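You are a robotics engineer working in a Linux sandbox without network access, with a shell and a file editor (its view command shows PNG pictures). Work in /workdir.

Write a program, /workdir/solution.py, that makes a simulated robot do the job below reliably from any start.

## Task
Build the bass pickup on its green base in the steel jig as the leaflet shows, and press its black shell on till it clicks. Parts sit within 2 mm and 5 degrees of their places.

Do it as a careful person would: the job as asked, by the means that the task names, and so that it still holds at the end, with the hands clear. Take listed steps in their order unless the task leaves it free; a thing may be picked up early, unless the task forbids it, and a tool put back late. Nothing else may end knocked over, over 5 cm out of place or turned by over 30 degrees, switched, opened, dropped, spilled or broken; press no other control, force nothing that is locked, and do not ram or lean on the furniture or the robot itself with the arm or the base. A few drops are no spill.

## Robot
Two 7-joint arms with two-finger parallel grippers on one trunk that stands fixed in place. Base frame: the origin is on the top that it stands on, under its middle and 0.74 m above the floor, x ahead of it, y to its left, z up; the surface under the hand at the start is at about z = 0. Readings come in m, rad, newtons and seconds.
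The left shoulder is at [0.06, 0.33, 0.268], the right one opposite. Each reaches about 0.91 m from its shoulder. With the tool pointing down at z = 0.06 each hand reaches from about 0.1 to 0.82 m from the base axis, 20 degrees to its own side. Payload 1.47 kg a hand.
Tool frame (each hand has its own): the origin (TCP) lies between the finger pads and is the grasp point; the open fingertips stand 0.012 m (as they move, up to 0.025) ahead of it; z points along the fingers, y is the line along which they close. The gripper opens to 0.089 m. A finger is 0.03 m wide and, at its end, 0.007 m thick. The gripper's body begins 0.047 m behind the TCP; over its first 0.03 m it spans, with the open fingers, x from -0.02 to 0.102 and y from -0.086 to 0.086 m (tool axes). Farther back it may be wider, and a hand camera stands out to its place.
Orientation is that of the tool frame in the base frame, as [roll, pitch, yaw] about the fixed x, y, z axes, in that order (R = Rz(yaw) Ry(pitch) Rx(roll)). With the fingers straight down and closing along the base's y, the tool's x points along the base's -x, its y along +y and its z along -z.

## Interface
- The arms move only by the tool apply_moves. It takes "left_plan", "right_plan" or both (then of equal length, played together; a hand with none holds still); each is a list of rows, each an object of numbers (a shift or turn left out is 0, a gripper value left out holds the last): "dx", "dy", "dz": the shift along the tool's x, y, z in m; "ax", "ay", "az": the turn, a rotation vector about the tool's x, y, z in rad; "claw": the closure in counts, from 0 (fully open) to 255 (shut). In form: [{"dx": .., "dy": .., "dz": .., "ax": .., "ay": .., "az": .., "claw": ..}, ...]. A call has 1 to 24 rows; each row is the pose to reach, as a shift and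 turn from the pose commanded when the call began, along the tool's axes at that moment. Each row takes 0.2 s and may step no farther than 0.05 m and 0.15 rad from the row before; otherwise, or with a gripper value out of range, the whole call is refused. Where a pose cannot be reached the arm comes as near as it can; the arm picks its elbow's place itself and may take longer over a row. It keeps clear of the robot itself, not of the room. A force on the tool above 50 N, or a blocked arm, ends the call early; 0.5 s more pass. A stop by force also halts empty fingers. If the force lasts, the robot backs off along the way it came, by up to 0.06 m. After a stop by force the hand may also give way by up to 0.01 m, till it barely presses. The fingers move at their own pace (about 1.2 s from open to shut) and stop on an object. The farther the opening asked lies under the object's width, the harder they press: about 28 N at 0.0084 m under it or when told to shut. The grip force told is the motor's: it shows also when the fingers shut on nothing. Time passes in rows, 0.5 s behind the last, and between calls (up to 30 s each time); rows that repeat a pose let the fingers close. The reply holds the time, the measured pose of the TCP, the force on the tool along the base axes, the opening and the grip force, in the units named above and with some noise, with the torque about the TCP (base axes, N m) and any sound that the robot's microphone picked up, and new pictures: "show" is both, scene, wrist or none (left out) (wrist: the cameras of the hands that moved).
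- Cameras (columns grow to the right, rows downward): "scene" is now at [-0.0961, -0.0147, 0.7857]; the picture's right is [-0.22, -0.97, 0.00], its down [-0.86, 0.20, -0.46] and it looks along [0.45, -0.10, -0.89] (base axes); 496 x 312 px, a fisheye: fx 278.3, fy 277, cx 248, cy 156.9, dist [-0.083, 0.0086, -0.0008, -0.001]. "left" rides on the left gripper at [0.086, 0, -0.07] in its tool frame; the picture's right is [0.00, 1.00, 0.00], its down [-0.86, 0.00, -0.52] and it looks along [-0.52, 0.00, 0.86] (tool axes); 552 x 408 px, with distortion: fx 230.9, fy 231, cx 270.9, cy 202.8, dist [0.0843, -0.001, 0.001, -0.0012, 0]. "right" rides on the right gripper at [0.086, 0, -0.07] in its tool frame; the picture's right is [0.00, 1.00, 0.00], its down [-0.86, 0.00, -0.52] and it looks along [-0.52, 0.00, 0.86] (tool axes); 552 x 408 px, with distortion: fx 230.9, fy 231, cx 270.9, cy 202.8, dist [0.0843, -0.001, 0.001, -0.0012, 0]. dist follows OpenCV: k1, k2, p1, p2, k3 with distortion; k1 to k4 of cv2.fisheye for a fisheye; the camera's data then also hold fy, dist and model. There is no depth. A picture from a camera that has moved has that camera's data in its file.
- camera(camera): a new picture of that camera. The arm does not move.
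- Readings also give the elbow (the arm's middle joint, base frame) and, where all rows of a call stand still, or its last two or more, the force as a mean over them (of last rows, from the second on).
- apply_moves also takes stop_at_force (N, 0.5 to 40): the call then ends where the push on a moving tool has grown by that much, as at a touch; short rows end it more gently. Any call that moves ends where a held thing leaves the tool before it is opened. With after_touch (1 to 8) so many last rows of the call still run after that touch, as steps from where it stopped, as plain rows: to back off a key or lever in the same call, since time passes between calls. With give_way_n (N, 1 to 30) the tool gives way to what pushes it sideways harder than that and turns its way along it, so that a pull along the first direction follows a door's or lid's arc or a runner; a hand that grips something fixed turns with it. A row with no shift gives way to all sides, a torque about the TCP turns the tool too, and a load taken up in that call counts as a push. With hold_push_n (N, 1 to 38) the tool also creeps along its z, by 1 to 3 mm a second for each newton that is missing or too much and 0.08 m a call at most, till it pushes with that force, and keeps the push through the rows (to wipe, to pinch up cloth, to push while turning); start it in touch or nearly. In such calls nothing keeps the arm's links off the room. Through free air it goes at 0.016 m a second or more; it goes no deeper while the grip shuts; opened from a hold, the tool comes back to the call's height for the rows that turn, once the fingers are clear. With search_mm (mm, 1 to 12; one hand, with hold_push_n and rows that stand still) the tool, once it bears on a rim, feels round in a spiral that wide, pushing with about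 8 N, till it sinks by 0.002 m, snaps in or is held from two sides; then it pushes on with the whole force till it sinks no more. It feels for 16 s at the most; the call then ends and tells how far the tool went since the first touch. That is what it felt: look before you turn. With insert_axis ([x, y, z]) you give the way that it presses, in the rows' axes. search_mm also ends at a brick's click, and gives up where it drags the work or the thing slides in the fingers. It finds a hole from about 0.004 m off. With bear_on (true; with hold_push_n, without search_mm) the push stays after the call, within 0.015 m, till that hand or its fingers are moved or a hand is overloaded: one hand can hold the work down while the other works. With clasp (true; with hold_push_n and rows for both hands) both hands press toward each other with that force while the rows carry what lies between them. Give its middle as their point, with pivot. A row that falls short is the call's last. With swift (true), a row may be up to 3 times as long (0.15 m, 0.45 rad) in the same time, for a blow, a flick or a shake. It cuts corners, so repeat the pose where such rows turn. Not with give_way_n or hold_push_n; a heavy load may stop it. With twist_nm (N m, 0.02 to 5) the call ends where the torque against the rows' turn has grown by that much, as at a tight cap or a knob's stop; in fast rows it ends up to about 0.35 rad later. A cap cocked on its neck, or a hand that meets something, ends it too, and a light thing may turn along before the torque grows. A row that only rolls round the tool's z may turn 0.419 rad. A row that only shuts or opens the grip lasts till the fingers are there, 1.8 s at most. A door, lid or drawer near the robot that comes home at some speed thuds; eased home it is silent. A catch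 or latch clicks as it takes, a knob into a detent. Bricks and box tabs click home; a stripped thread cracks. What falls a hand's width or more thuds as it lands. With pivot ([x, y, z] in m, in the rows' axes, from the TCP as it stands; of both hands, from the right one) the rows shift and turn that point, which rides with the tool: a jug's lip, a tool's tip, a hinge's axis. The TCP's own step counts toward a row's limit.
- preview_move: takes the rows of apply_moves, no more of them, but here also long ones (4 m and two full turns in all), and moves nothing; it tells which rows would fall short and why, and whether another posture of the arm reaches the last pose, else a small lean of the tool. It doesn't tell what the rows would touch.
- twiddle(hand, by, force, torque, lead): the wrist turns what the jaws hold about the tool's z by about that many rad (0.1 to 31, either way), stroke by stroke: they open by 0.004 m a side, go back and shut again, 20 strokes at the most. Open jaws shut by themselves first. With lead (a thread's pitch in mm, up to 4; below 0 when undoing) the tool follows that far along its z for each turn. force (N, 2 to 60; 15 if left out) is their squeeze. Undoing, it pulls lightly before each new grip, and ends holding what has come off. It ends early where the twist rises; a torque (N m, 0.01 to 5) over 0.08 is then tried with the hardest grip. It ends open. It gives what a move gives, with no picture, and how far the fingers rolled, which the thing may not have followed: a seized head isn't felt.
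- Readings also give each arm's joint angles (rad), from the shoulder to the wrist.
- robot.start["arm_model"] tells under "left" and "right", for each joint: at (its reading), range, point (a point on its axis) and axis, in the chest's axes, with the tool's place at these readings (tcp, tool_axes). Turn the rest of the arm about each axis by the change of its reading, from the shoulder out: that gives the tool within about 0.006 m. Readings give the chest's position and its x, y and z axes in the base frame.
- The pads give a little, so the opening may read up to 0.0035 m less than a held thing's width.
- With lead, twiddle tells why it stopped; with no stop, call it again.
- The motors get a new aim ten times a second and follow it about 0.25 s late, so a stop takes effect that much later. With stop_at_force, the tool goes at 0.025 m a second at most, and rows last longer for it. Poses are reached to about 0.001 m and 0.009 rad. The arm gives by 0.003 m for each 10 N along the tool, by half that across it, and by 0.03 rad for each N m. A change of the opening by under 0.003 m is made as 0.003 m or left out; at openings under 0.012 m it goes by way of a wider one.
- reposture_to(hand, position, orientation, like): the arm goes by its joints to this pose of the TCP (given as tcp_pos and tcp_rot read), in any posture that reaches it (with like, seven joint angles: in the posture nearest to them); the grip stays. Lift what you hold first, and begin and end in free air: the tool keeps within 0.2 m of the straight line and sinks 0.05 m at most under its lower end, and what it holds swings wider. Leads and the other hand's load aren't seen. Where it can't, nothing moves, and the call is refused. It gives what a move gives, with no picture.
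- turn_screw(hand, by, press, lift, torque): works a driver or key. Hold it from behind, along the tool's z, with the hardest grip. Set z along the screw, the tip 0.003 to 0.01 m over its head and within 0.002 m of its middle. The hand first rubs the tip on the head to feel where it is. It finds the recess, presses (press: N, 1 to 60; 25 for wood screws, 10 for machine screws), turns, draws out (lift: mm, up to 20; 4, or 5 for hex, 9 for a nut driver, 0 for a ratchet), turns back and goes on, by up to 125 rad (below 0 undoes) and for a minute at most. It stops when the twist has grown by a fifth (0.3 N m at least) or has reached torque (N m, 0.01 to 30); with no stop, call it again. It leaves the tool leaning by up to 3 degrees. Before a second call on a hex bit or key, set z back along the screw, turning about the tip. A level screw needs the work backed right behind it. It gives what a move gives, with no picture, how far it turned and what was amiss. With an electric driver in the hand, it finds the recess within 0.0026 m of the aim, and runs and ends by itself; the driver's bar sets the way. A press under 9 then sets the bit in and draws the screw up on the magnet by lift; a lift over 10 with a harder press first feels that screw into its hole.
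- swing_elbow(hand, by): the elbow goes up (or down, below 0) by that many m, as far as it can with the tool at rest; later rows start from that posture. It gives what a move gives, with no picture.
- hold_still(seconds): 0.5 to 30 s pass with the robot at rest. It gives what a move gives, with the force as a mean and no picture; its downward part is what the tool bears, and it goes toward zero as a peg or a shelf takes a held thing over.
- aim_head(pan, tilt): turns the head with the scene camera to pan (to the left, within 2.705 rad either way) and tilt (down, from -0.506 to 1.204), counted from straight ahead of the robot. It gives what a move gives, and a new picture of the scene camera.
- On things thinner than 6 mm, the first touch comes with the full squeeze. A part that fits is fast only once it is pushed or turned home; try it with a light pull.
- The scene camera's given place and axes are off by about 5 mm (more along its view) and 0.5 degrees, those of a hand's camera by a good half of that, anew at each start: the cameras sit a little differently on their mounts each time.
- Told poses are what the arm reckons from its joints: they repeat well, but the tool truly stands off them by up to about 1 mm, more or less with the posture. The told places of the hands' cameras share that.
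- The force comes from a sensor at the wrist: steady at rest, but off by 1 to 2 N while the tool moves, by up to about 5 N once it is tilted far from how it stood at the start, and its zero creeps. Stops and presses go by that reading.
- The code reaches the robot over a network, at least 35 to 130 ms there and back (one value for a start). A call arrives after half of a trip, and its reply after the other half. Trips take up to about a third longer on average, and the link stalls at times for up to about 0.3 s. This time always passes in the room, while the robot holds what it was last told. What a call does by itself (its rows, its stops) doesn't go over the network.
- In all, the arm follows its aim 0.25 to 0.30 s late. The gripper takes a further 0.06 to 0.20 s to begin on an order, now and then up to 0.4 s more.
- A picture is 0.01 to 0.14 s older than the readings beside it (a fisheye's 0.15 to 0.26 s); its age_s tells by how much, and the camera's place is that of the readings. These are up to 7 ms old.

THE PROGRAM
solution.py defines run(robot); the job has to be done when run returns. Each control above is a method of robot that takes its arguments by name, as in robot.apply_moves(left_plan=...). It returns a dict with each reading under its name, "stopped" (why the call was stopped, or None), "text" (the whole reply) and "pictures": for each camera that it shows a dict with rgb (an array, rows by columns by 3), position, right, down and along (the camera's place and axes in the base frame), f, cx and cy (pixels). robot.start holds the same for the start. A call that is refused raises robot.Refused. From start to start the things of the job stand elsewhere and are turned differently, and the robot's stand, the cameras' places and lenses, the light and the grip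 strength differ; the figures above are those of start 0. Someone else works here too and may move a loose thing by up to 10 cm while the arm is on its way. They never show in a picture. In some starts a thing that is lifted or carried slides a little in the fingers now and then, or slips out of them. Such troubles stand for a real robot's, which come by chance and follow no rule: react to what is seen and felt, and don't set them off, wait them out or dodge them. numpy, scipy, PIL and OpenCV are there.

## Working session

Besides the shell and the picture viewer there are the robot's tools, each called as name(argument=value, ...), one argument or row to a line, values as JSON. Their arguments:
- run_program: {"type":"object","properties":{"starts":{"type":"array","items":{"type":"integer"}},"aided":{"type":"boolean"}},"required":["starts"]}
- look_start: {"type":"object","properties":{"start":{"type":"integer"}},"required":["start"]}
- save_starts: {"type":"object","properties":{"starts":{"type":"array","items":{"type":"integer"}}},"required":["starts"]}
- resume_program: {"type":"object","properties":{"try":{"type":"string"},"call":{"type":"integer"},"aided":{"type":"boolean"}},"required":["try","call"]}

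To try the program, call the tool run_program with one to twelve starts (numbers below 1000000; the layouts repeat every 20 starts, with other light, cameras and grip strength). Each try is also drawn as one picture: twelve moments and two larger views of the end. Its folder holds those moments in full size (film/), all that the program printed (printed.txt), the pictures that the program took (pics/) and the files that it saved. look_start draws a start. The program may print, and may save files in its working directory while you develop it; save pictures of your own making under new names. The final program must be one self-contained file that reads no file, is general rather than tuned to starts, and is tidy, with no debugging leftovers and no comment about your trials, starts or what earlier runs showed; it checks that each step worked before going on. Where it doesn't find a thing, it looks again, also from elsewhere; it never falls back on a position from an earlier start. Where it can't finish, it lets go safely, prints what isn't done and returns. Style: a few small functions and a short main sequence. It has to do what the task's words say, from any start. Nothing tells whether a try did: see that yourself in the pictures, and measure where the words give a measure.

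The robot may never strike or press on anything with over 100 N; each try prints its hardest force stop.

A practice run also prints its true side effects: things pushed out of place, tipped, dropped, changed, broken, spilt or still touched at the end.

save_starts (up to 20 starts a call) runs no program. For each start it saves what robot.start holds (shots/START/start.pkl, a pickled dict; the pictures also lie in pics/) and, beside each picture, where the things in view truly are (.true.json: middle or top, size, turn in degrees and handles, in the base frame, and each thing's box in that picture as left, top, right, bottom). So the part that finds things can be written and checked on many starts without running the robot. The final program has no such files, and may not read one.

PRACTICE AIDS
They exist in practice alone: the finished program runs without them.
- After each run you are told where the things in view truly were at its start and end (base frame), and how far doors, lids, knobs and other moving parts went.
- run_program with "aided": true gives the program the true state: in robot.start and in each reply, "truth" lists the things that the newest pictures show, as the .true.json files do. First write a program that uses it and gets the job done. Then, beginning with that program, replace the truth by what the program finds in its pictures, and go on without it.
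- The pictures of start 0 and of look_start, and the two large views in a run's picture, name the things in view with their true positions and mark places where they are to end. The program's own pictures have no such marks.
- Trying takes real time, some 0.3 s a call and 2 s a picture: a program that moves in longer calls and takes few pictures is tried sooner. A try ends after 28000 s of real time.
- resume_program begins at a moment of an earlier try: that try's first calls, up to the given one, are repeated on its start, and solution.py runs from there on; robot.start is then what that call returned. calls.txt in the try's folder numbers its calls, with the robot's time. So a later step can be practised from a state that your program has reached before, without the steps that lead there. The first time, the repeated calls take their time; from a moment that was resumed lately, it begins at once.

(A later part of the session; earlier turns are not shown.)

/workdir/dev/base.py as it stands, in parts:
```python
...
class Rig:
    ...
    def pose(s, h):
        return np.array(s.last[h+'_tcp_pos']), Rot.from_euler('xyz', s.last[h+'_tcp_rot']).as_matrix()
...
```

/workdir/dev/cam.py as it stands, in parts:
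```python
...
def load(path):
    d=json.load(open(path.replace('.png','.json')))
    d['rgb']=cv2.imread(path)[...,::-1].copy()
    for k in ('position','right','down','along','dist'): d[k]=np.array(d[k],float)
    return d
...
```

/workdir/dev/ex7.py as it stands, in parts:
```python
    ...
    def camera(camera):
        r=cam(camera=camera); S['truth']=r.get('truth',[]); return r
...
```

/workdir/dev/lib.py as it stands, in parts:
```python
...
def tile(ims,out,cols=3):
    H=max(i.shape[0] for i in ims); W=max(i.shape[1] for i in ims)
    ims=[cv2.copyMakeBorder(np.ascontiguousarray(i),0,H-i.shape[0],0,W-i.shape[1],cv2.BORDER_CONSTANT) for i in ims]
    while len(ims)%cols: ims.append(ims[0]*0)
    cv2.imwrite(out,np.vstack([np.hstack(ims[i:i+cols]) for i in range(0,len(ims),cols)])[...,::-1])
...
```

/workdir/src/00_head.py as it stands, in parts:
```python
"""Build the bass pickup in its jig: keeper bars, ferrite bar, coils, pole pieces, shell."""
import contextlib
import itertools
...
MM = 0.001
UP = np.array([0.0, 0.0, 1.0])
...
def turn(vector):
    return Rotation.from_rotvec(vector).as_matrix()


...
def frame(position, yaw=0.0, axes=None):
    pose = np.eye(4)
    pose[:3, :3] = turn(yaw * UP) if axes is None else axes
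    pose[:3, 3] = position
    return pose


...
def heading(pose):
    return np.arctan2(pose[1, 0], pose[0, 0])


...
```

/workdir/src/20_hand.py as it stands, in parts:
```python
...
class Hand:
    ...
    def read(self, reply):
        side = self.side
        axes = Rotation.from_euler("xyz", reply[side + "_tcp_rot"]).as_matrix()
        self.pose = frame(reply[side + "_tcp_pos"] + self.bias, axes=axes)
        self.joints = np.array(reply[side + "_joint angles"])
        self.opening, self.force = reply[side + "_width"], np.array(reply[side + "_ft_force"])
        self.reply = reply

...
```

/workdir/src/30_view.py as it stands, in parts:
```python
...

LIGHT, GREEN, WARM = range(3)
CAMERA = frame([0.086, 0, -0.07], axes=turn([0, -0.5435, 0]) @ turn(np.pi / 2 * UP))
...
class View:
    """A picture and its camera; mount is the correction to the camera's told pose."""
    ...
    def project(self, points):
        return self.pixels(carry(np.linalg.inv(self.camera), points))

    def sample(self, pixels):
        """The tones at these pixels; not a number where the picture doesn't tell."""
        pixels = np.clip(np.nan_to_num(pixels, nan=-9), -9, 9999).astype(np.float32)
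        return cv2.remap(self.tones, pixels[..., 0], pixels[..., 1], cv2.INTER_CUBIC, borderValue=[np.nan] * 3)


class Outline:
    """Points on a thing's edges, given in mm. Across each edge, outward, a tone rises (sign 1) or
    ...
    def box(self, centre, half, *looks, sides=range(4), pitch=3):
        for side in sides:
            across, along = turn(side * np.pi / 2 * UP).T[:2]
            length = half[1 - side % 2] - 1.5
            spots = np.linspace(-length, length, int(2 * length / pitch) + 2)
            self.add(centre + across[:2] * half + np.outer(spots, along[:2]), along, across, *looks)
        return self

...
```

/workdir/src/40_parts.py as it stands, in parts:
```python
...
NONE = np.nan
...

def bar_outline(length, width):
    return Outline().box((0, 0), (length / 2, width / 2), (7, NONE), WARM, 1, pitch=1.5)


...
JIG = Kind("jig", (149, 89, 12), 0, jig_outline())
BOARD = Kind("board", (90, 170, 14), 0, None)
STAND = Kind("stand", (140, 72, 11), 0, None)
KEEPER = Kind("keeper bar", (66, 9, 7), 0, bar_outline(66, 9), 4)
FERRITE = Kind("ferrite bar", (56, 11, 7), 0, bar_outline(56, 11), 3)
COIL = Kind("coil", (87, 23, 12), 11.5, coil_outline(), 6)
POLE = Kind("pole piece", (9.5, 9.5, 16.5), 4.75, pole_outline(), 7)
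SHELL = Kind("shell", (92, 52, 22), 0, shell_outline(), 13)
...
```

```bash
cd /workdir && cat > src/35_chart.py <<'EOF'
class Chart:
    """Several views laid over one grid on the table, to search it for outlines."""

    WAYS = 16

    def __init__(self, views, low, high, cell=1.5 * MM):
        self.views, self.low, self.cell = views, np.array(low), cell
        self.grid = np.stack(np.meshgrid(*(np.arange(a, b, cell) for a, b in zip(low, high)), indexing="ij"), -1)
        self.slopes, self.edges = functools.cache(self.slopes), functools.cache(self.edges)

    def slopes(self, view, z):
        """How the tones change from cell to cell at height z, and how well the view shows each cell."""
        pixels = view.project(np.dstack([self.grid, np.full(self.grid.shape[:2], z)])).astype(np.float32)
        (ux, vx), (uy, vy) = (np.moveaxis(change, -1, 0) for change in np.gradient(pixels, axis=(0, 1)))
        tones = cv2.GaussianBlur(view.sample(pixels), (3, 3), 0.6)
        slopes = np.array(np.gradient(tones, axis=(0, 1))) / FAINT
        strength = np.hypot(*slopes)
        weight = np.where(np.isnan(strength[..., 0]), 0, np.minimum(np.abs(ux * vy - uy * vx), 3) ** 2)
        return np.nan_to_num(slopes / np.sqrt(strength ** 2 + 1)), weight

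    def edges(self, way, tone, far, near):
        """How clearly the views show a tone rising along one of the ways."""
        across = turn(2 * np.pi * way / self.WAYS * UP)[:2, 0].astype(np.float32)
        total, weights = np.zeros((2, *self.grid.shape[:2]), np.float32)
        for view in self.views:
            facing = self.grid @ across < view.camera[:2, 3] @ across
            for z, where in [(far, True)] if far == near else [(far, ~facing), (near, facing)]:
                if z is not None:
                    slopes, weight = self.slopes(view, z)
                    rise = across[0] * slopes[0, ..., tone] + across[1] * slopes[1, ..., tone]
                    total += rise * np.abs(rise) * weight * where
                    weights += weight * where
        return total / (weights + 0.1)

    def scores(self, outline, z, yaw):
        """For each cell: how well the outline fits with its origin there."""
        rows, axes = outline.rows[outline.rows[:, 4] == 0], turn(yaw * UP)[:2, :2]
        shifts = np.round(rows[:, :2] @ axes.T / self.cell).astype(int)
        ways = np.round((np.arctan2(rows[:, 9], rows[:, 8]) + yaw) / (2 * np.pi) * self.WAYS).astype(int) % self.WAYS
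        total = np.zeros(self.grid.shape[:2], np.float32)
        for row, shift, way in zip(rows, shifts, ways):
            far, near = (None if np.isnan(height) else round(z + height, 4) for height in row[2:4])
            to, of = (tuple(slice(max(0, s), max(0, n + min(0, s))) for s, n in zip(step, total.shape)) for step in (-shift, shift))
            (np.add if row[12] > 0 else np.subtract)(total[to], self.edges(way, int(row[11]), far, near)[of], out=total[to])
        return total / len(rows)

    def search(self, outline, z, yaws):
        """The places where the outline fits better than nearby, the best first: score and pose."""
        best, turned = np.zeros((2, *self.grid.shape[:2]), np.float32)
        for yaw in yaws:
            scores = self.scores(outline, z, yaw)
            turned[scores > best] = yaw
            best = np.maximum(best, scores)
        peaks = (best == cv2.dilate(best, np.ones((7, 7)))) & (best > 0.1)
        order = np.argsort(-best[peaks])[:40]
        return [(score, frame([*place, z], yaw)) for score, place, yaw in zip(best[peaks][order], self.grid[peaks][order], turned[peaks][order])]


EOF
sed -i 's/^import contextlib/import contextlib\nimport functools/' src/00_head.py
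sed -i 's/^LIGHT, GREEN, WARM = range(3)/LIGHT, GREEN, WARM = range(3)\nFAINT = np.array([0.06, 0.025, 0.025], np.float32)  # changes of these tones that barely make an edge/' src/30_view.py
python3 - <<'EOF'
p='/workdir/src/40_parts.py'; s=open(p).read()
s=s.replace('(90, 170, 14), 0, None)','(90, 170, 14), 0, Outline().box((0, 0), (45, 85), (8, 0), WARM, -1, pitch=6))')
s=s.replace('(140, 72, 11), 0, None)','(140, 72, 11), 0, Outline().box((0, 0), (70, 36), (11, 0), GREEN, 1, pitch=6))')
open(p,'w').write(s)
EOF
cat >> dev/lib.py <<'EOF'
def dataset(path):
    D=pickle.load(open(path,'rb'))
    D['views']=[View(p,D[h]['mount'],0.089) for h in ('left','right') for p in D[h]['survey']]
    D['calviews']=[View(p,D[h]['mount'],0.089) for h in ('left','right') for p in D[h]['cal']]
    D['jig']=D['left']['jig']; return D
def near_truth(D,name,pose):
    T=[t for t in D['truth'] if name in t['name']]
    if not T: return 999,0
    t=min(T,key=lambda t:np.linalg.norm(t['centre'][:2]-pose[:2,3]))
    return np.linalg.norm(t['centre'][:2]-pose[:2,3])*1000, (np.degrees(heading(pose))-t['yaw']+90)%180-90
EOF
cat > dev/t4.py <<'EOF'
from lib import *
import time
for f in sorted(glob.glob('/workdir/runs/*/data.pkl')):
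    D=dataset(f); jx,jy=D['jig'][:2,3]; print(f,sum('pole p' in t['name'] for t in D['truth']))
    C=Chart(D['views'],(0.03,jy-0.45),(jx+0.33,jy+0.37))
    for k,name,z,n in ((BOARD,'board',0,1),(STAND,'stand',0,1),(SHELL,'shell',0,1),(COIL,'coil',0,2),(KEEPER,'keeper',.014,2),(FERRITE,'ferrite',.014,1),(POLE,'pole p',0,8)):
        t=time.time(); R=C.search(k.outline,z,[0] if k is POLE else np.arange(60)*np.pi/60)
        print(name,round(time.time()-t,1),' '.join('%.2f(%.0f,%.0f)'%(s,*near_truth(D,name,p)) if k is not POLE else '%.2f(%.0f)'%(s,near_truth(D,name,p)[0]) for s,p in R[:n+(8 if k is POLE else 4)]))
EOF
ls runs/013_start5; python3 dev/t4.py
```

```text
calls.txt
data.pkl
film
film.png
pics
printed.txt
solution.py
/workdir/runs/013_start13/data.pkl 8
board 1.0 0.85(2,1) 0.55(28,1) 0.53(37,1) 0.50(42,1) 0.41(57,1)
stand 0.8 0.94(0,0) 0.55(23,0) 0.39(61,0) 0.35(48,-90) 0.34(48,-90)
shell 0.9 0.89(2,-0) 0.58(13,-0) 0.53(13,-0) 0.47(283,84) 0.44(305,-6)
coil 1.0 0.84(1,-1) 0.76(1,-1) 0.60(19,-1) 0.59(19,-1) 0.50(19,-1) 0.50(19,-4)
keeper 0.8 0.90(2,-2) 0.88(3,-2) 0.72(54,1) 0.72(10,-2) 0.45(27,-86) 0.43(498,-74)
ferrite 0.5 0.88(2,-2) 0.85(55,1) 0.84(112,1) 0.82(57,-2) 0.79(112,1)
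pole p 0.3 0.75(2) 0.70(2) 0.65(77) 0.65(145) 0.64(199) 0.63(1) 0.62(144) 0.62(1) 0.61(92) 0.60(94) 0.59(2) 0.58(199) 0.56(116) 0.53(1) 0.53(1) 0.51(146)
/workdir/runs/013_start19/data.pkl 8
board 0.9 0.86(1,-1) 0.55(31,-1) 0.54(34,-1) 0.48(49,-1) 0.41(49,-1)
stand 0.7 0.95(1,0) 0.56(21,0) 0.48(36,0) 0.47(40,0) 0.39(59,0)
shell 0.8 0.79(1,-2) 0.57(190,61) 0.51(13,-2) 0.49(233,64) 0.48(155,64)
coil 0.9 0.91(1,-1) 0.86(2,1) 0.60(19,-1) 0.60(19,-1) 0.60(18,1) 0.59(21,1)
keeper 0.8 0.92(1,-1) 0.54(1,8) 0.54(26,86) 0.52(8,8) 0.50(12,89) 0.46(40,89)
ferrite 0.4 0.84(110,-1) 0.82(110,2) 0.63(54,8) 0.63(55,8) 0.61(80,89)
pole p 0.3 0.73(1) 0.72(1) 0.68(0) 0.64(301) 0.63(2) 0.63(52) 0.61(1) 0.61(296) 0.60(249) 0.59(291) 0.58(247) 0.55(236) 0.53(2) 0.52(45) 0.51(2) 0.50(1)
/workdir/runs/013_start5/data.pkl 8
board 1.0 0.82(2,-1) 0.50(31,-1) 0.47(34,-1) 0.41(20,-1) 0.40(458,-61)
stand 0.7 0.94(2,0) 0.56(20,0) 0.55(22,0) 0.44(47,0) 0.41(446,60)
shell 0.9 0.87(1,-1) 0.49(146,-46) 0.42(30,-1) 0.41(267,-46) 0.41(220,-76)
coil 1.0 0.91(0,0) 0.75(1,1) 0.61(20,4) 0.61(19,0) 0.60(20,0) 0.49(18,1)
keeper 0.8 0.86(1,-1) 0.86(2,-1) 0.71(57,-1) 0.70(57,-1) 0.49(176,74) 0.48(199,74)
ferrite 0.4 0.88(2,2) 0.85(53,2) 0.80(52,-1) 0.79(109,-1) 0.57(111,2)
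pole p 0.3 0.85(1) 0.85(92) 0.80(2) 0.80(83) 0.70(1) 0.66(1) 0.65(1) 0.64(48) 0.63(63) 0.61(2) 0.61(97) 0.60(101) 0.58(102) 0.58(173) 0.55(140) 0.53(79)
```

```bash
cd /workdir && cat > dev/t5.py <<'EOF'
from lib import *
def mosaic(C,z):
    tot=0;W=0
    for v in C.views:
        px=v.project(np.dstack([C.grid,np.full(C.grid.shape[:2],z)])).astype(np.float32)
        w=C.slopes(v,z)[1]; tot=tot+cv2.remap(v.rgb,px[...,0],px[...,1],cv2.INTER_LINEAR)*w[...,None]; W=W+w
    return (tot/(W[...,None]+0.1)).astype(np.uint8),W
if __name__=='__main__':
  ims=[]
  for f in sys.argv[1:]:
    D=dataset(f); jx,jy=D['jig'][:2,3]
    C=Chart(D['views'],(0.03,jy-0.45),(jx+0.33,jy+0.37))
    im,W=mosaic(C,0.0165); S=1.7
    im=cv2.resize(im,None,fx=S,fy=S,interpolation=cv2.INTER_CUBIC)
    for s,p in C.search(POLE.outline,0,[0])[:24]:
        c=tuple(((p[:2,3]-C.low)/C.cell*S+.5)[::-1].astype(int)); cv2.circle(im,c,11,(0,255,0) if near_truth(D,'pole p',p)[0]<5 else (0,0,255),1)
    ims+=[im[::-1,::-1],cv2.resize(np.dstack([np.clip(np.sqrt(W)*60,0,255)]*3).astype(np.uint8),None,fx=S,fy=S)[::-1,::-1]]
  tile(ims,'/workdir/tmp/a.png',2)
EOF
python3 dev/t5.py runs/013_start19/data.pkl runs/013_start5/data.pkl
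```

```text
(no output)
```

View /workdir/tmp/a.png

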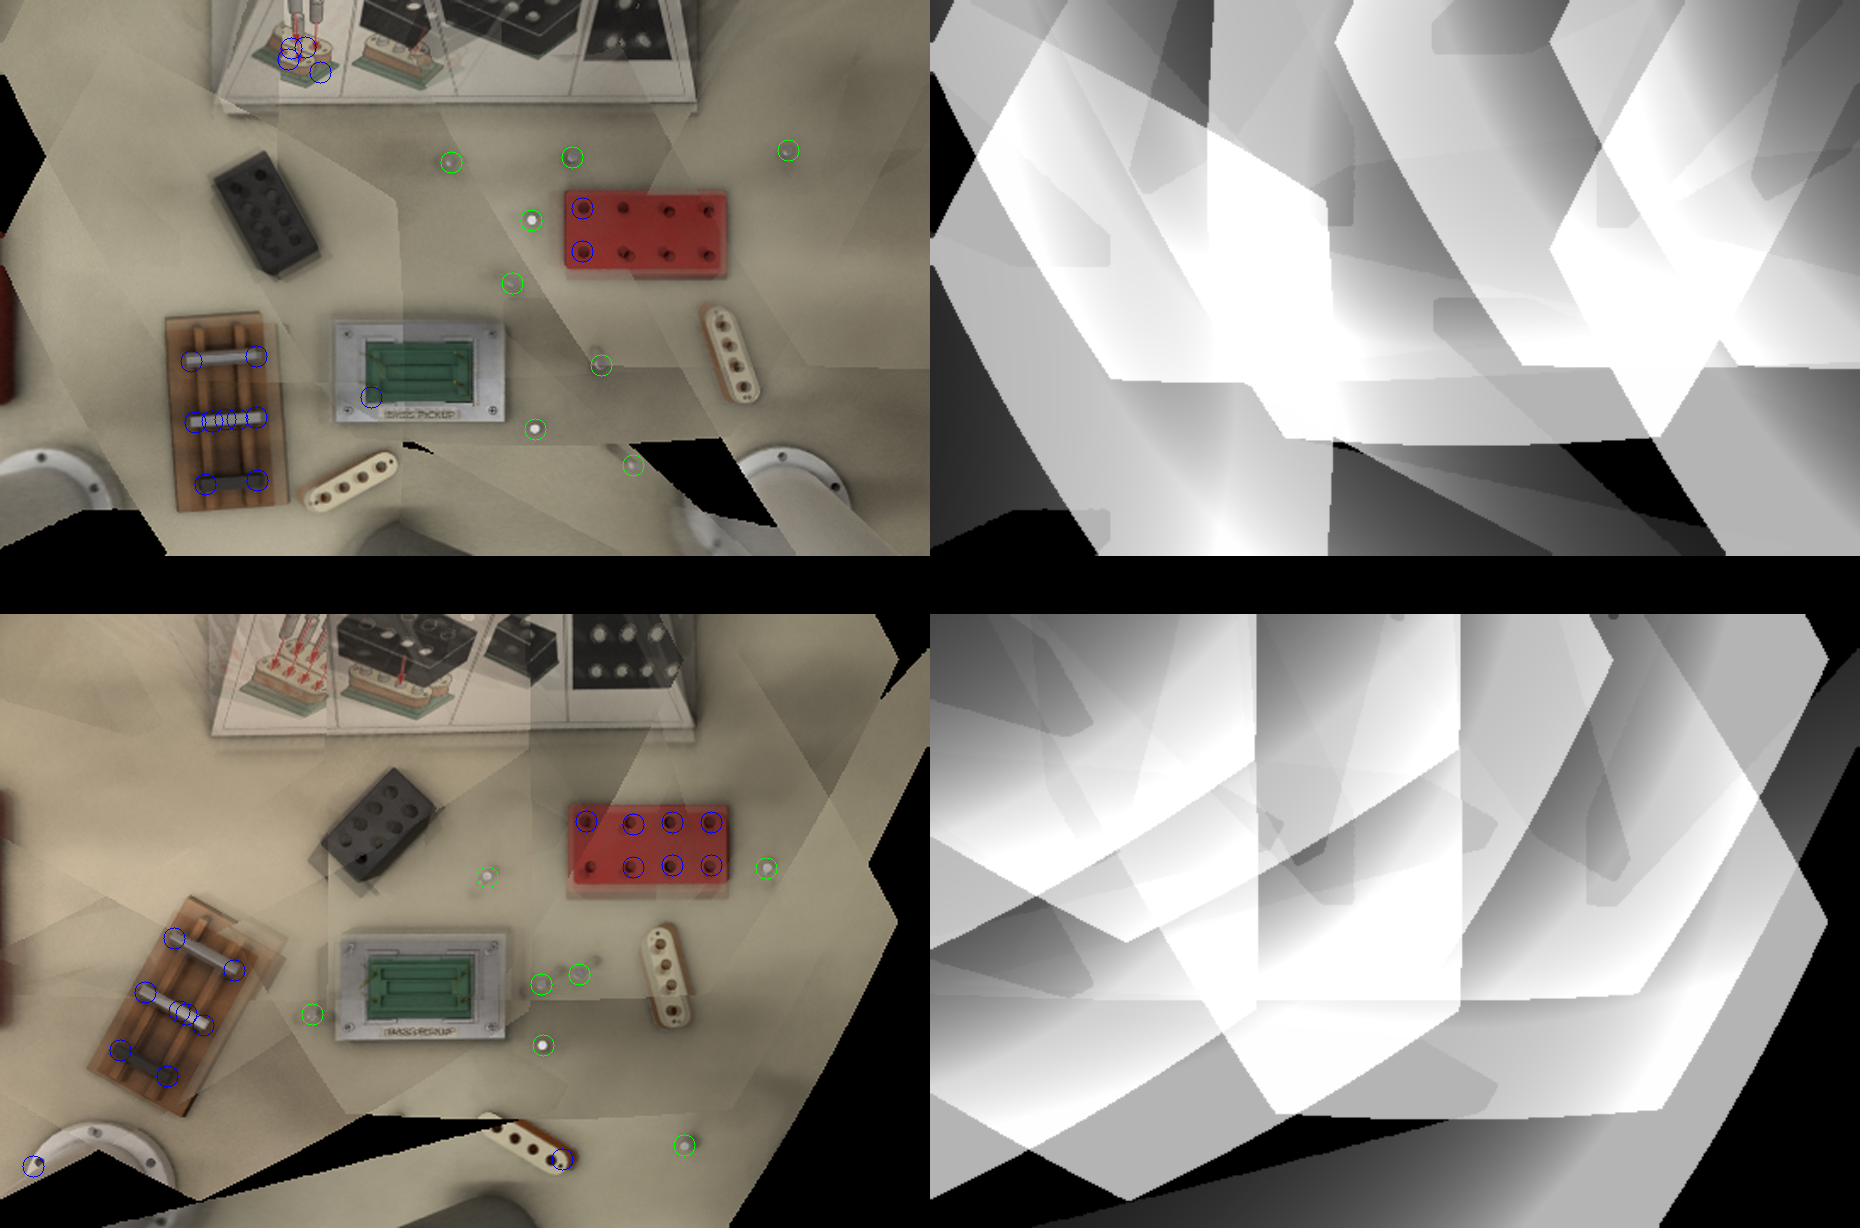

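```bash
cd /workdir && python3 - <<'EOF'
p='/workdir/src/40_parts.py'; s=open(p).read()
s=s.replace('''def bar_outline(length, width):
    return Outline().box((0, 0), (length / 2, width / 2), (7, NONE), WARM, 1, pitch=1.5)
''','''def leaflet_outline():
    leaflet = Outline().box((1, 0), (1, 210), 2, WARM, 1, sides=[2], pitch=8)
    for height in range(10, 70, 10):
        leaflet.box((0.51 * height + 4, 0), (4, 210), height, WARM, 1, sides=[1, 3])
    return leaflet


def bar_outline(length, width, heights):
    bar = Outline().box((0, 0), (length / 2, width / 2), heights, WARM, 1, sides=[1, 3], pitch=2.5)
    return bar.box((0, 0), (length / 2, width / 2), heights, WARM, 1, sides=[0, 2], pitch=0.6)
''')
s=s.replace('bar_outline(66, 9)','bar_outline(66, 9, 7)').replace('bar_outline(56, 11)','bar_outline(56, 11, (7, 0))')
open(p,'w').write(s)
EOF
cat > dev/t6.py <<'EOF'
from lib import *
from t5 import mosaic
ims=[]
P=[(pickle.load(open('/workdir/shots/%d/start.pkl'%s,'rb'))['pictures']['scene'],[t for f in glob.glob('/workdir/shots/%d/pics/*.true.json'%s) for t in json.load(open(f))['things']]) for s in range(20)]
for f in sorted(glob.glob('/workdir/runs/*/data.pkl')):
    D=pickle.load(open(f,'rb')); P.append((D['scene'][1],D['truth']))
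for i,(pic,T) in enumerate(P):
    v=View(pic); C=Chart([v],(0.05,-0.6),(0.7,0.95),0.003)
    R=C.search(JIG.outline,0,np.arange(60)*np.pi/60); D=dict(truth=T); jig=R[0][1]
    out='%d jig '%i+' '.join('%.2f(%.0f,%.0f)'%(s,*near_truth(D,'pickup base',p)) for s,p in R[:2])
    R=C.search(leaflet_outline(),0,np.radians(np.arange(-20,20.1,1)))
    lf=[t for t in T if t['name']=='leaflet']
    out+=' true '+str([(np.array(t['centre'][:2])-[.0965,0]-jig[:2,3]).round(3).tolist()+[t['yaw']+90] for t in lf][:1])
    out+=' '.join(' %.2f %s %.0f'%(s,(p[:2,3]-jig[:2,3]).round(3),np.degrees(heading(p))) for s,p in R[:2])
    out+=' | '+' '.join(' %.2f %s %.0f'%(s,(p[:2,3]-jig[:2,3]).round(3),np.degrees(heading(p))) for s,p in [r for r in R if r[1][1,3]-jig[1,3]>0.4][:1])
    print(out)
    if i>=19: ims.append(cv2.resize(mosaic(C,0.)[0][::-1,::-1],None,fx=1.6,fy=1.6))
tile(ims,'/workdir/tmp/a.png',2)
EOF
python3 dev/t6.py; python3 dev/t4.py | grep -E "keeper|ferr"
```

```text
0 jig 0.46(7,0) 0.16(35,84) true [[0.226, -0.062, -3.0]] 0.41 [ 0.231 -0.054] -3  0.33 [-0.048  0.138] 1 |  0.23 [0.042 0.459] -11
1 jig 0.42(6,0) 0.16(39,-90) true [] 0.32 [-0.042  0.135] 0  0.26 [0.237 0.036] 0 |  0.19 [0.09  0.405] -9
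2 jig 0.40(8,0) 0.15(32,84) true [[0.209, -0.024, -2.0]] 0.30 [-0.045  0.138] 0  0.28 [ 0.219 -0.021] -2 |  0.16 [0.069 0.675] 1
3 jig 0.46(999,0) 0.17(999,0) true [[0.221, 0.063, -5.0]] 0.32 [-0.048  0.138] 2  0.28 [0.228 0.075] -5 |  0.19 [0.078 0.678] -5
4 jig 0.45(8,0) 0.15(31,-81) true [[0.23, -0.015, 1.0]] 0.28 [0.027 0.171] -17  0.28 [0.09  0.165] -5 |  0.22 [0.081 0.672] -5
5 jig 0.47(10,0) 0.15(31,87) true [[0.219, -0.027, 1.0]] 0.27 [-0.039  0.135] -2  0.27 [ 0.231 -0.03 ] 1 | 
6 jig 0.44(13,0) 0.19(55,0) true [[0.212, -0.056, -6.0]] 0.31 [-0.042  0.138] 0  0.30 [ 0.129 -0.069] 14 |  0.20 [0.069 0.435] -1
7 jig 0.44(7,0) 0.21(49,0) true [[0.232, -0.028, 2.0]] 0.33 [-0.036  0.141] -2  0.29 [-0.042 -0.096] 0 |  0.21 [0.045 0.42 ] -9
8 jig 0.45(5,0) 0.18(38,0) true [[0.233, 0.058, 3.0]] 0.32 [-0.045  0.138] 1  0.27 [-0.009  0.138] -5 |  0.17 [0.081 0.669] -2
9 jig 0.43(999,0) 0.15(999,0) true [[0.225, 0.062, -2.0]] 0.30 [0.018 0.165] -15  0.29 [-0.021  0.141] -1 |  0.23 [0.081 0.666] -6
10 jig 0.45(17,0) 0.15(28,84) true [[0.196, 0.044, -9.0]] 0.29 [-0.045  0.135] 0  0.24 [0.    0.165] -8 |  0.19 [0.063 0.447] -4
11 jig 0.45(11,0) 0.22(44,0) true [[0.22, -0.065, 2.0]] 0.31 [-0.039  0.138] -2  0.30 [ 0.228 -0.063] 2 |  0.18 [0.069 0.477] -4
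12 jig 0.45(4,0) 0.15(43,81) true [[0.244, -0.092, 1.0]] 0.32 [-0.042  0.138] 0  0.29 [0.033 0.174] -20 |  0.19 [0.084 0.672] -7
13 jig 0.46(9,0) 0.17(30,81) true [[0.222, 0.005, 5.0]] 0.30 [-0.021  0.138] -1  0.29 [-0.039  0.138] -2 |  0.19 [0.078 0.675] -5
14 jig 0.45(8,0) 0.16(34,-84) true [[0.225, 0.015, 0.0]] 0.31 [-0.042  0.138] 0  0.27 [0.234 0.012] -1 |  0.21 [0.066 0.456] -4
15 jig 0.46(999,0) 0.16(999,0) true [[0.216, 0.02, -6.0]] 0.30 [-0.015  0.162] -3  0.28 [-0.015  0.135] -2 |  0.19 [0.075 0.678] -5
16 jig 0.44(16,0) 0.16(51,81) true [[0.238, -0.083, 3.0]] 0.34 [-0.039  0.135] -2  0.25 [0.    0.138] -8 |  0.19 [0.075 0.669] -5
17 jig 0.45(7,0) 0.18(38,0) true [[0.193, -0.003, 0.0]] 0.30 [-0.039  0.138] -1  0.30 [-0.018  0.138] -1 |  0.17 [0.072 0.672] 1
18 jig 0.42(8,0) 0.19(40,0) true [[0.234, 0.028, -2.0]] 0.30 [-0.048  0.138] 2  0.28 [0.228 0.036] -2 |  0.22 [0.072 0.666] -5
19 jig 0.48(5,0) 0.20(55,0) true [[0.245, -0.036, 0.0]] 0.38 [-0.042  0.138] -1  0.32 [-0.042  0.165] -1 |  0.16 [-0.069  0.417] -11
20 jig 0.47(11,0) 0.16(39,-81) true [[0.219, 0.005, 5.0]] 0.31 [0.021 0.168] -15  0.24 [-0.045 -0.135] -1 | 
21 jig 0.47(6,0) 0.19(49,0) true [[0.248, -0.03, 0.0]] 0.33 [-0.042  0.138] -1  0.27 [0.06  0.078] 7 |  0.17 [-0.069  0.417] -11
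22 jig 0.47(13,0) 0.16(35,84) true [[0.216, -0.03, 1.0]] 0.28 [-0.042  0.135] -2  0.25 [-0.051 -0.135] -2 | 
keeper 0.8 0.90(2,-2) 0.90(1,1) 0.67(55,1) 0.55(12,-2) 0.52(15,-2) 0.51(15,1)
ferrite 0.9 0.90(2,-2) 0.72(57,-2) 0.71(57,-2) 0.51(110,-2) 0.50(114,-5)
keeper 0.8 0.92(1,-1) 0.90(1,-1) 0.67(55,-1) 0.67(56,-1) 0.49(289,-25) 0.46(22,-1)
ferrite 0.8 0.90(2,-1) 0.75(54,-1) 0.56(109,2) 0.53(108,2) 0.48(10,-1)
keeper 0.8 0.90(2,-1) 0.84(2,2) 0.65(57,-1) 0.53(11,-1) 0.52(15,-1) 0.50(11,-1)
ferrite 0.9 0.81(2,-1) 0.63(54,-1) 0.62(55,2) 0.57(111,-1) 0.52(110,2)
```

View /workdir/tmp/a.png

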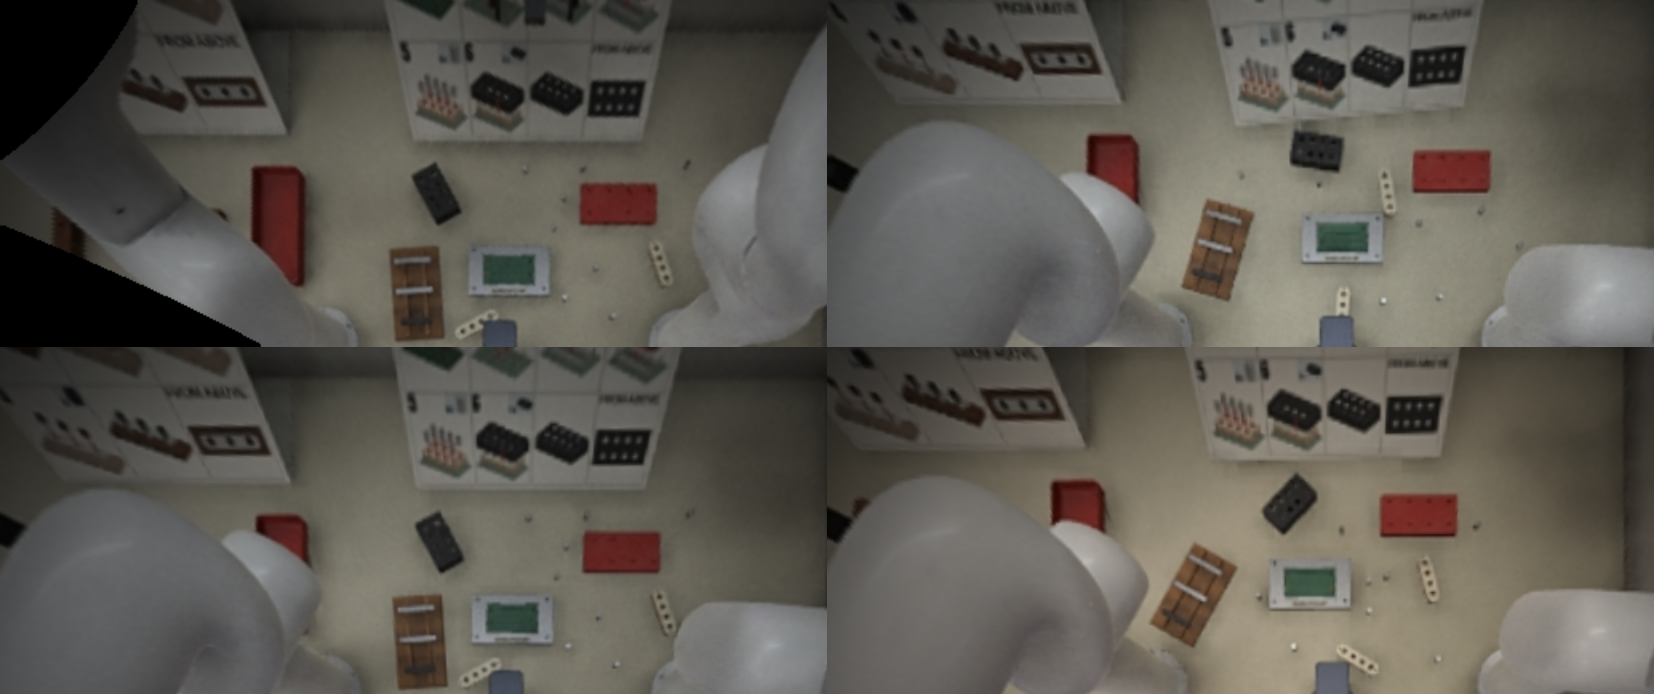

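```bash
cd /workdir; ls; ls src dev runs; wc -l src/*.py; cat src/00_head.py src/10_arm.py
```

```text
dev
pics
runs
shots
solution.py
src
start0
tmp
dev:
base.py
cam.py
crop.py
ex1.py
ex2.py
ex3.py
ex4.py
ex5.py
ex6.py
ex7.py
ex8.py
ex9.py
geo1.py
geo2.py
geo3.py
geofit.py
kin.py
lib.py
mont.py
t1.py
t2.py
t3.py
t4.py
t5.py
t6.py

runs:
002_start0
003_start0
004_start0
005_start0
006_start0
007_start0
008_start0
009_start0
010_start0
011_start0
012_start0
013_start1
013_start13
013_start19
013_start5

src:
00_head.py
10_arm.py
20_hand.py
30_view.py
35_chart.py
40_parts.py
60_grip.py
   63 src/00_head.py
   89 src/10_arm.py
  165 src/20_hand.py
  144 src/30_view.py
   58 src/35_chart.py
   77 src/40_parts.py
   53 src/60_grip.py
  649 total
"""Build the bass pickup in its jig: keeper bars, ferrite bar, coils, pole pieces, shell."""
import contextlib
import functools
import itertools

import cv2
import numpy as np
from scipy.spatial.transform import Rotation

MM = 0.001
UP = np.array([0.0, 0.0, 1.0])


class Trouble(Exception):
    """A step did not work out."""


def turn(vector):
    return Rotation.from_rotvec(vector).as_matrix()


def unit(vectors):
    return vectors / (np.linalg.norm(vectors, axis=-1, keepdims=True) + 1e-12)


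def wrapped(angle):
    return (angle + np.pi) % (2 * np.pi) - np.pi


def frame(position, yaw=0.0, axes=None):
    pose = np.eye(4)
    pose[:3, :3] = turn(yaw * UP) if axes is None else axes
    pose[:3, 3] = position
    return pose


def downward(position, yaw, lean=0.0):
    """Tool pose with the fingers down and the camera's side toward yaw."""
    return frame(position, axes=turn(yaw * UP) @ turn([np.pi, 0, 0]) @ turn([0, lean, 0]))


def shifted(pose, shift):
    return frame(pose[:3, 3] + shift, axes=pose[:3, :3])


def carry(pose, points):
    return np.asarray(points) @ pose[:3, :3].T + pose[:3, 3]


def heading(pose):
    return np.arctan2(pose[1, 0], pose[0, 0])


def step_between(a, b):
    """Shift and turn from pose a to pose b, in a's axes."""
    step = np.linalg.inv(a) @ b
    return np.r_[step[:3, 3], Rotation.from_matrix(step[:3, :3]).as_rotvec()]


def stepped(pose, step):
    return pose @ frame(step[:3], axes=turn(step[3:]))


# ---------------------------------------------------------------- arms

# Balls round the upright right arm: the joint that carries each, its place from the shoulder, its radius.
ARM_BALLS = np.array([
    [0, 0, 0, -.21, .055], [0, 0, 0, -.14, .05], [0, 0, 0, -.07, .05], [1, 0, 0, 0, .055],
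    [2, 0, .078, 0, .052], [2, 0, .07, .09, .05], [2, 0, .005, .11, .052], [2, 0, 0, .18, .048],
    [3, .02, 0, .24, .05], [3, .052, -.01, .293, .055], [4, .052, -.068, .293, .05],
    [4, .015, -.066, .335, .048], [4, -.025, -.058, .385, .05], [4, -.025, 0, .40, .05],
    [5, -.025, 0, .48, .045], [5, -.025, -.02, .55, .045], [5, -.025, -.05, .63, .04],
    [6, -.025, 0, .635, .042], [6, -.095, 0, .635, .042], [6, -.101, 0, .70, .042]])
# Balls round the shut hand, in the tool frame; the first column spreads them with the opening.
HAND_BALLS = np.array([
    [0, 0, 0, -.135, .042], [0, 0, .018, -.085, .032], [0, 0, -.018, -.085, .032],
    [0, .086, 0, -.077, .024], [0, .06, 0, -.115, .018],
    [.4, 0, .028, -.042, .022], [-.4, 0, -.028, -.042, .022],
    [.5, 0, .01, -.012, .015], [-.5, 0, -.01, -.012, .015]])
FULL_OPENING = 0.089


def tip_reach(opening):
    """How far the fingertips stand ahead of the TCP at this opening."""
    return -0.0297 + np.sqrt(0.055 ** 2 - (opening / 2 - 0.009) ** 2)


class Chain:
    """Kinematics of one arm, for many postures at once."""

    def __init__(self, start, side):
        model, chest = start["arm_model"][side], np.array(start["chest position"])
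        self.limits = np.array(model["range"])
        self.points, self.axes = np.array(model["point"]) + chest, np.array(model["axis"])
        upright = self.links(-np.array([model["at"]]))[0]
        self.tool = upright[7] @ frame(model["tcp"] + chest, axes=np.array(model["tool_axes"]).T)
        self.points = np.array([carry(t, p) for t, p in zip(upright, self.points)])
        self.axes = np.array([t[:3, :3] @ a for t, a in zip(upright, self.axes)])
        self.shoulder = self.points[0]
        self.arm_balls = ARM_BALLS[:, 1:4] * [1, 1 if side == "right" else -1, 1] + self.shoulder

    def links(self, q):
        links = [np.tile(np.eye(4), (len(q), 1, 1))]
        for point, axis, angles in zip(self.points, self.axes, q.T):
            joint = links[0].copy()
            joint[:, :3, :3] = turn(angles[:, None] * axis)
            joint[:, :3, 3] = point - joint[:, :3, :3] @ point
            links.append(links[-1] @ joint)
        return np.stack(links, 1)

    def tools(self, q):
        return self.links(q)[:, 7] @ self.tool

    def solve(self, q, goals, rounds=25):
        """The postures next to q that reach the goals, and whether they do."""
        for _ in range(rounds):
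            links = self.links(q)
            tool = links[:, 7] @ self.tool
            twist = Rotation.from_matrix(goals[..., :3, :3] @ tool[:, :3, :3].mT).as_rotvec()
            miss = np.c_[goals[..., :3, 3] - tool[:, :3, 3], twist * 0.3]
            axes = np.einsum("njab,jb->nja", links[:, :7, :3, :3], self.axes)
            points = np.einsum("njab,jb->nja", links[:, :7, :3, :3], self.points) + links[:, :7, :3, 3]
            rates = np.concatenate([np.cross(axes, tool[:, None, :3, 3] - points), axes * 0.3], 2)
            change = (rates @ np.linalg.solve(rates.mT @ rates + 1e-5 * np.eye(6), miss[..., None]))[..., 0]
            q = q + change / np.maximum(1, 2.5 * np.abs(change).max(1, keepdims=True))
        return q, np.abs(miss).max(1) < 0.5 * MM

    def postures(self, goal):
        """Postures with the elbow up that reach the goal, swung to either side."""
        sense, way = self.axes[0, 2], goal[:3, 3] - self.shoulder
        swing, lean = (g.ravel() for g in np.meshgrid(np.linspace(-2.4, 2.4, 13), [-0.6, -0.2, 0.2, 0.6]))
        bearing = np.arctan2(way[1], way[0])
        seeds = np.tile([0, 0, 0, 2.2, 0, 0.8, 0.0], (len(swing), 1))
        seeds[:, 0], seeds[:, 1], seeds[:, 2] = sense * (bearing - swing), lean, sense * swing
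        seeds[:, 6] = sense * wrapped(bearing - heading(goal))
        q, reached = self.solve(seeds, goal)
        middle = self.limits.mean(1)
        q = middle + wrapped(q - middle)
        return q[reached & (self.slack(q) > 0.06)]

    def slack(self, q):
        return np.minimum(q - self.limits[:, 0], self.limits[:, 1] - q).min(-1)

    def balls(self, q, opening):
        links = self.links(q)
        owners = links[:, ARM_BALLS[:, 0].astype(int)]
        arm = np.einsum("nsab,sb->nsa", owners[..., :3, :3], self.arm_balls) + owners[..., :3, 3]
        tool = links[:, 7] @ self.tool
        hand = (HAND_BALLS[:, 1:4] + np.outer(HAND_BALLS[:, 0], [0, opening, 0])) @ tool[:, :3, :3].mT
        return np.concatenate([arm, hand + tool[:, None, :3, 3]], 1), np.r_[ARM_BALLS[:, 4], HAND_BALLS[:, 4]]
```

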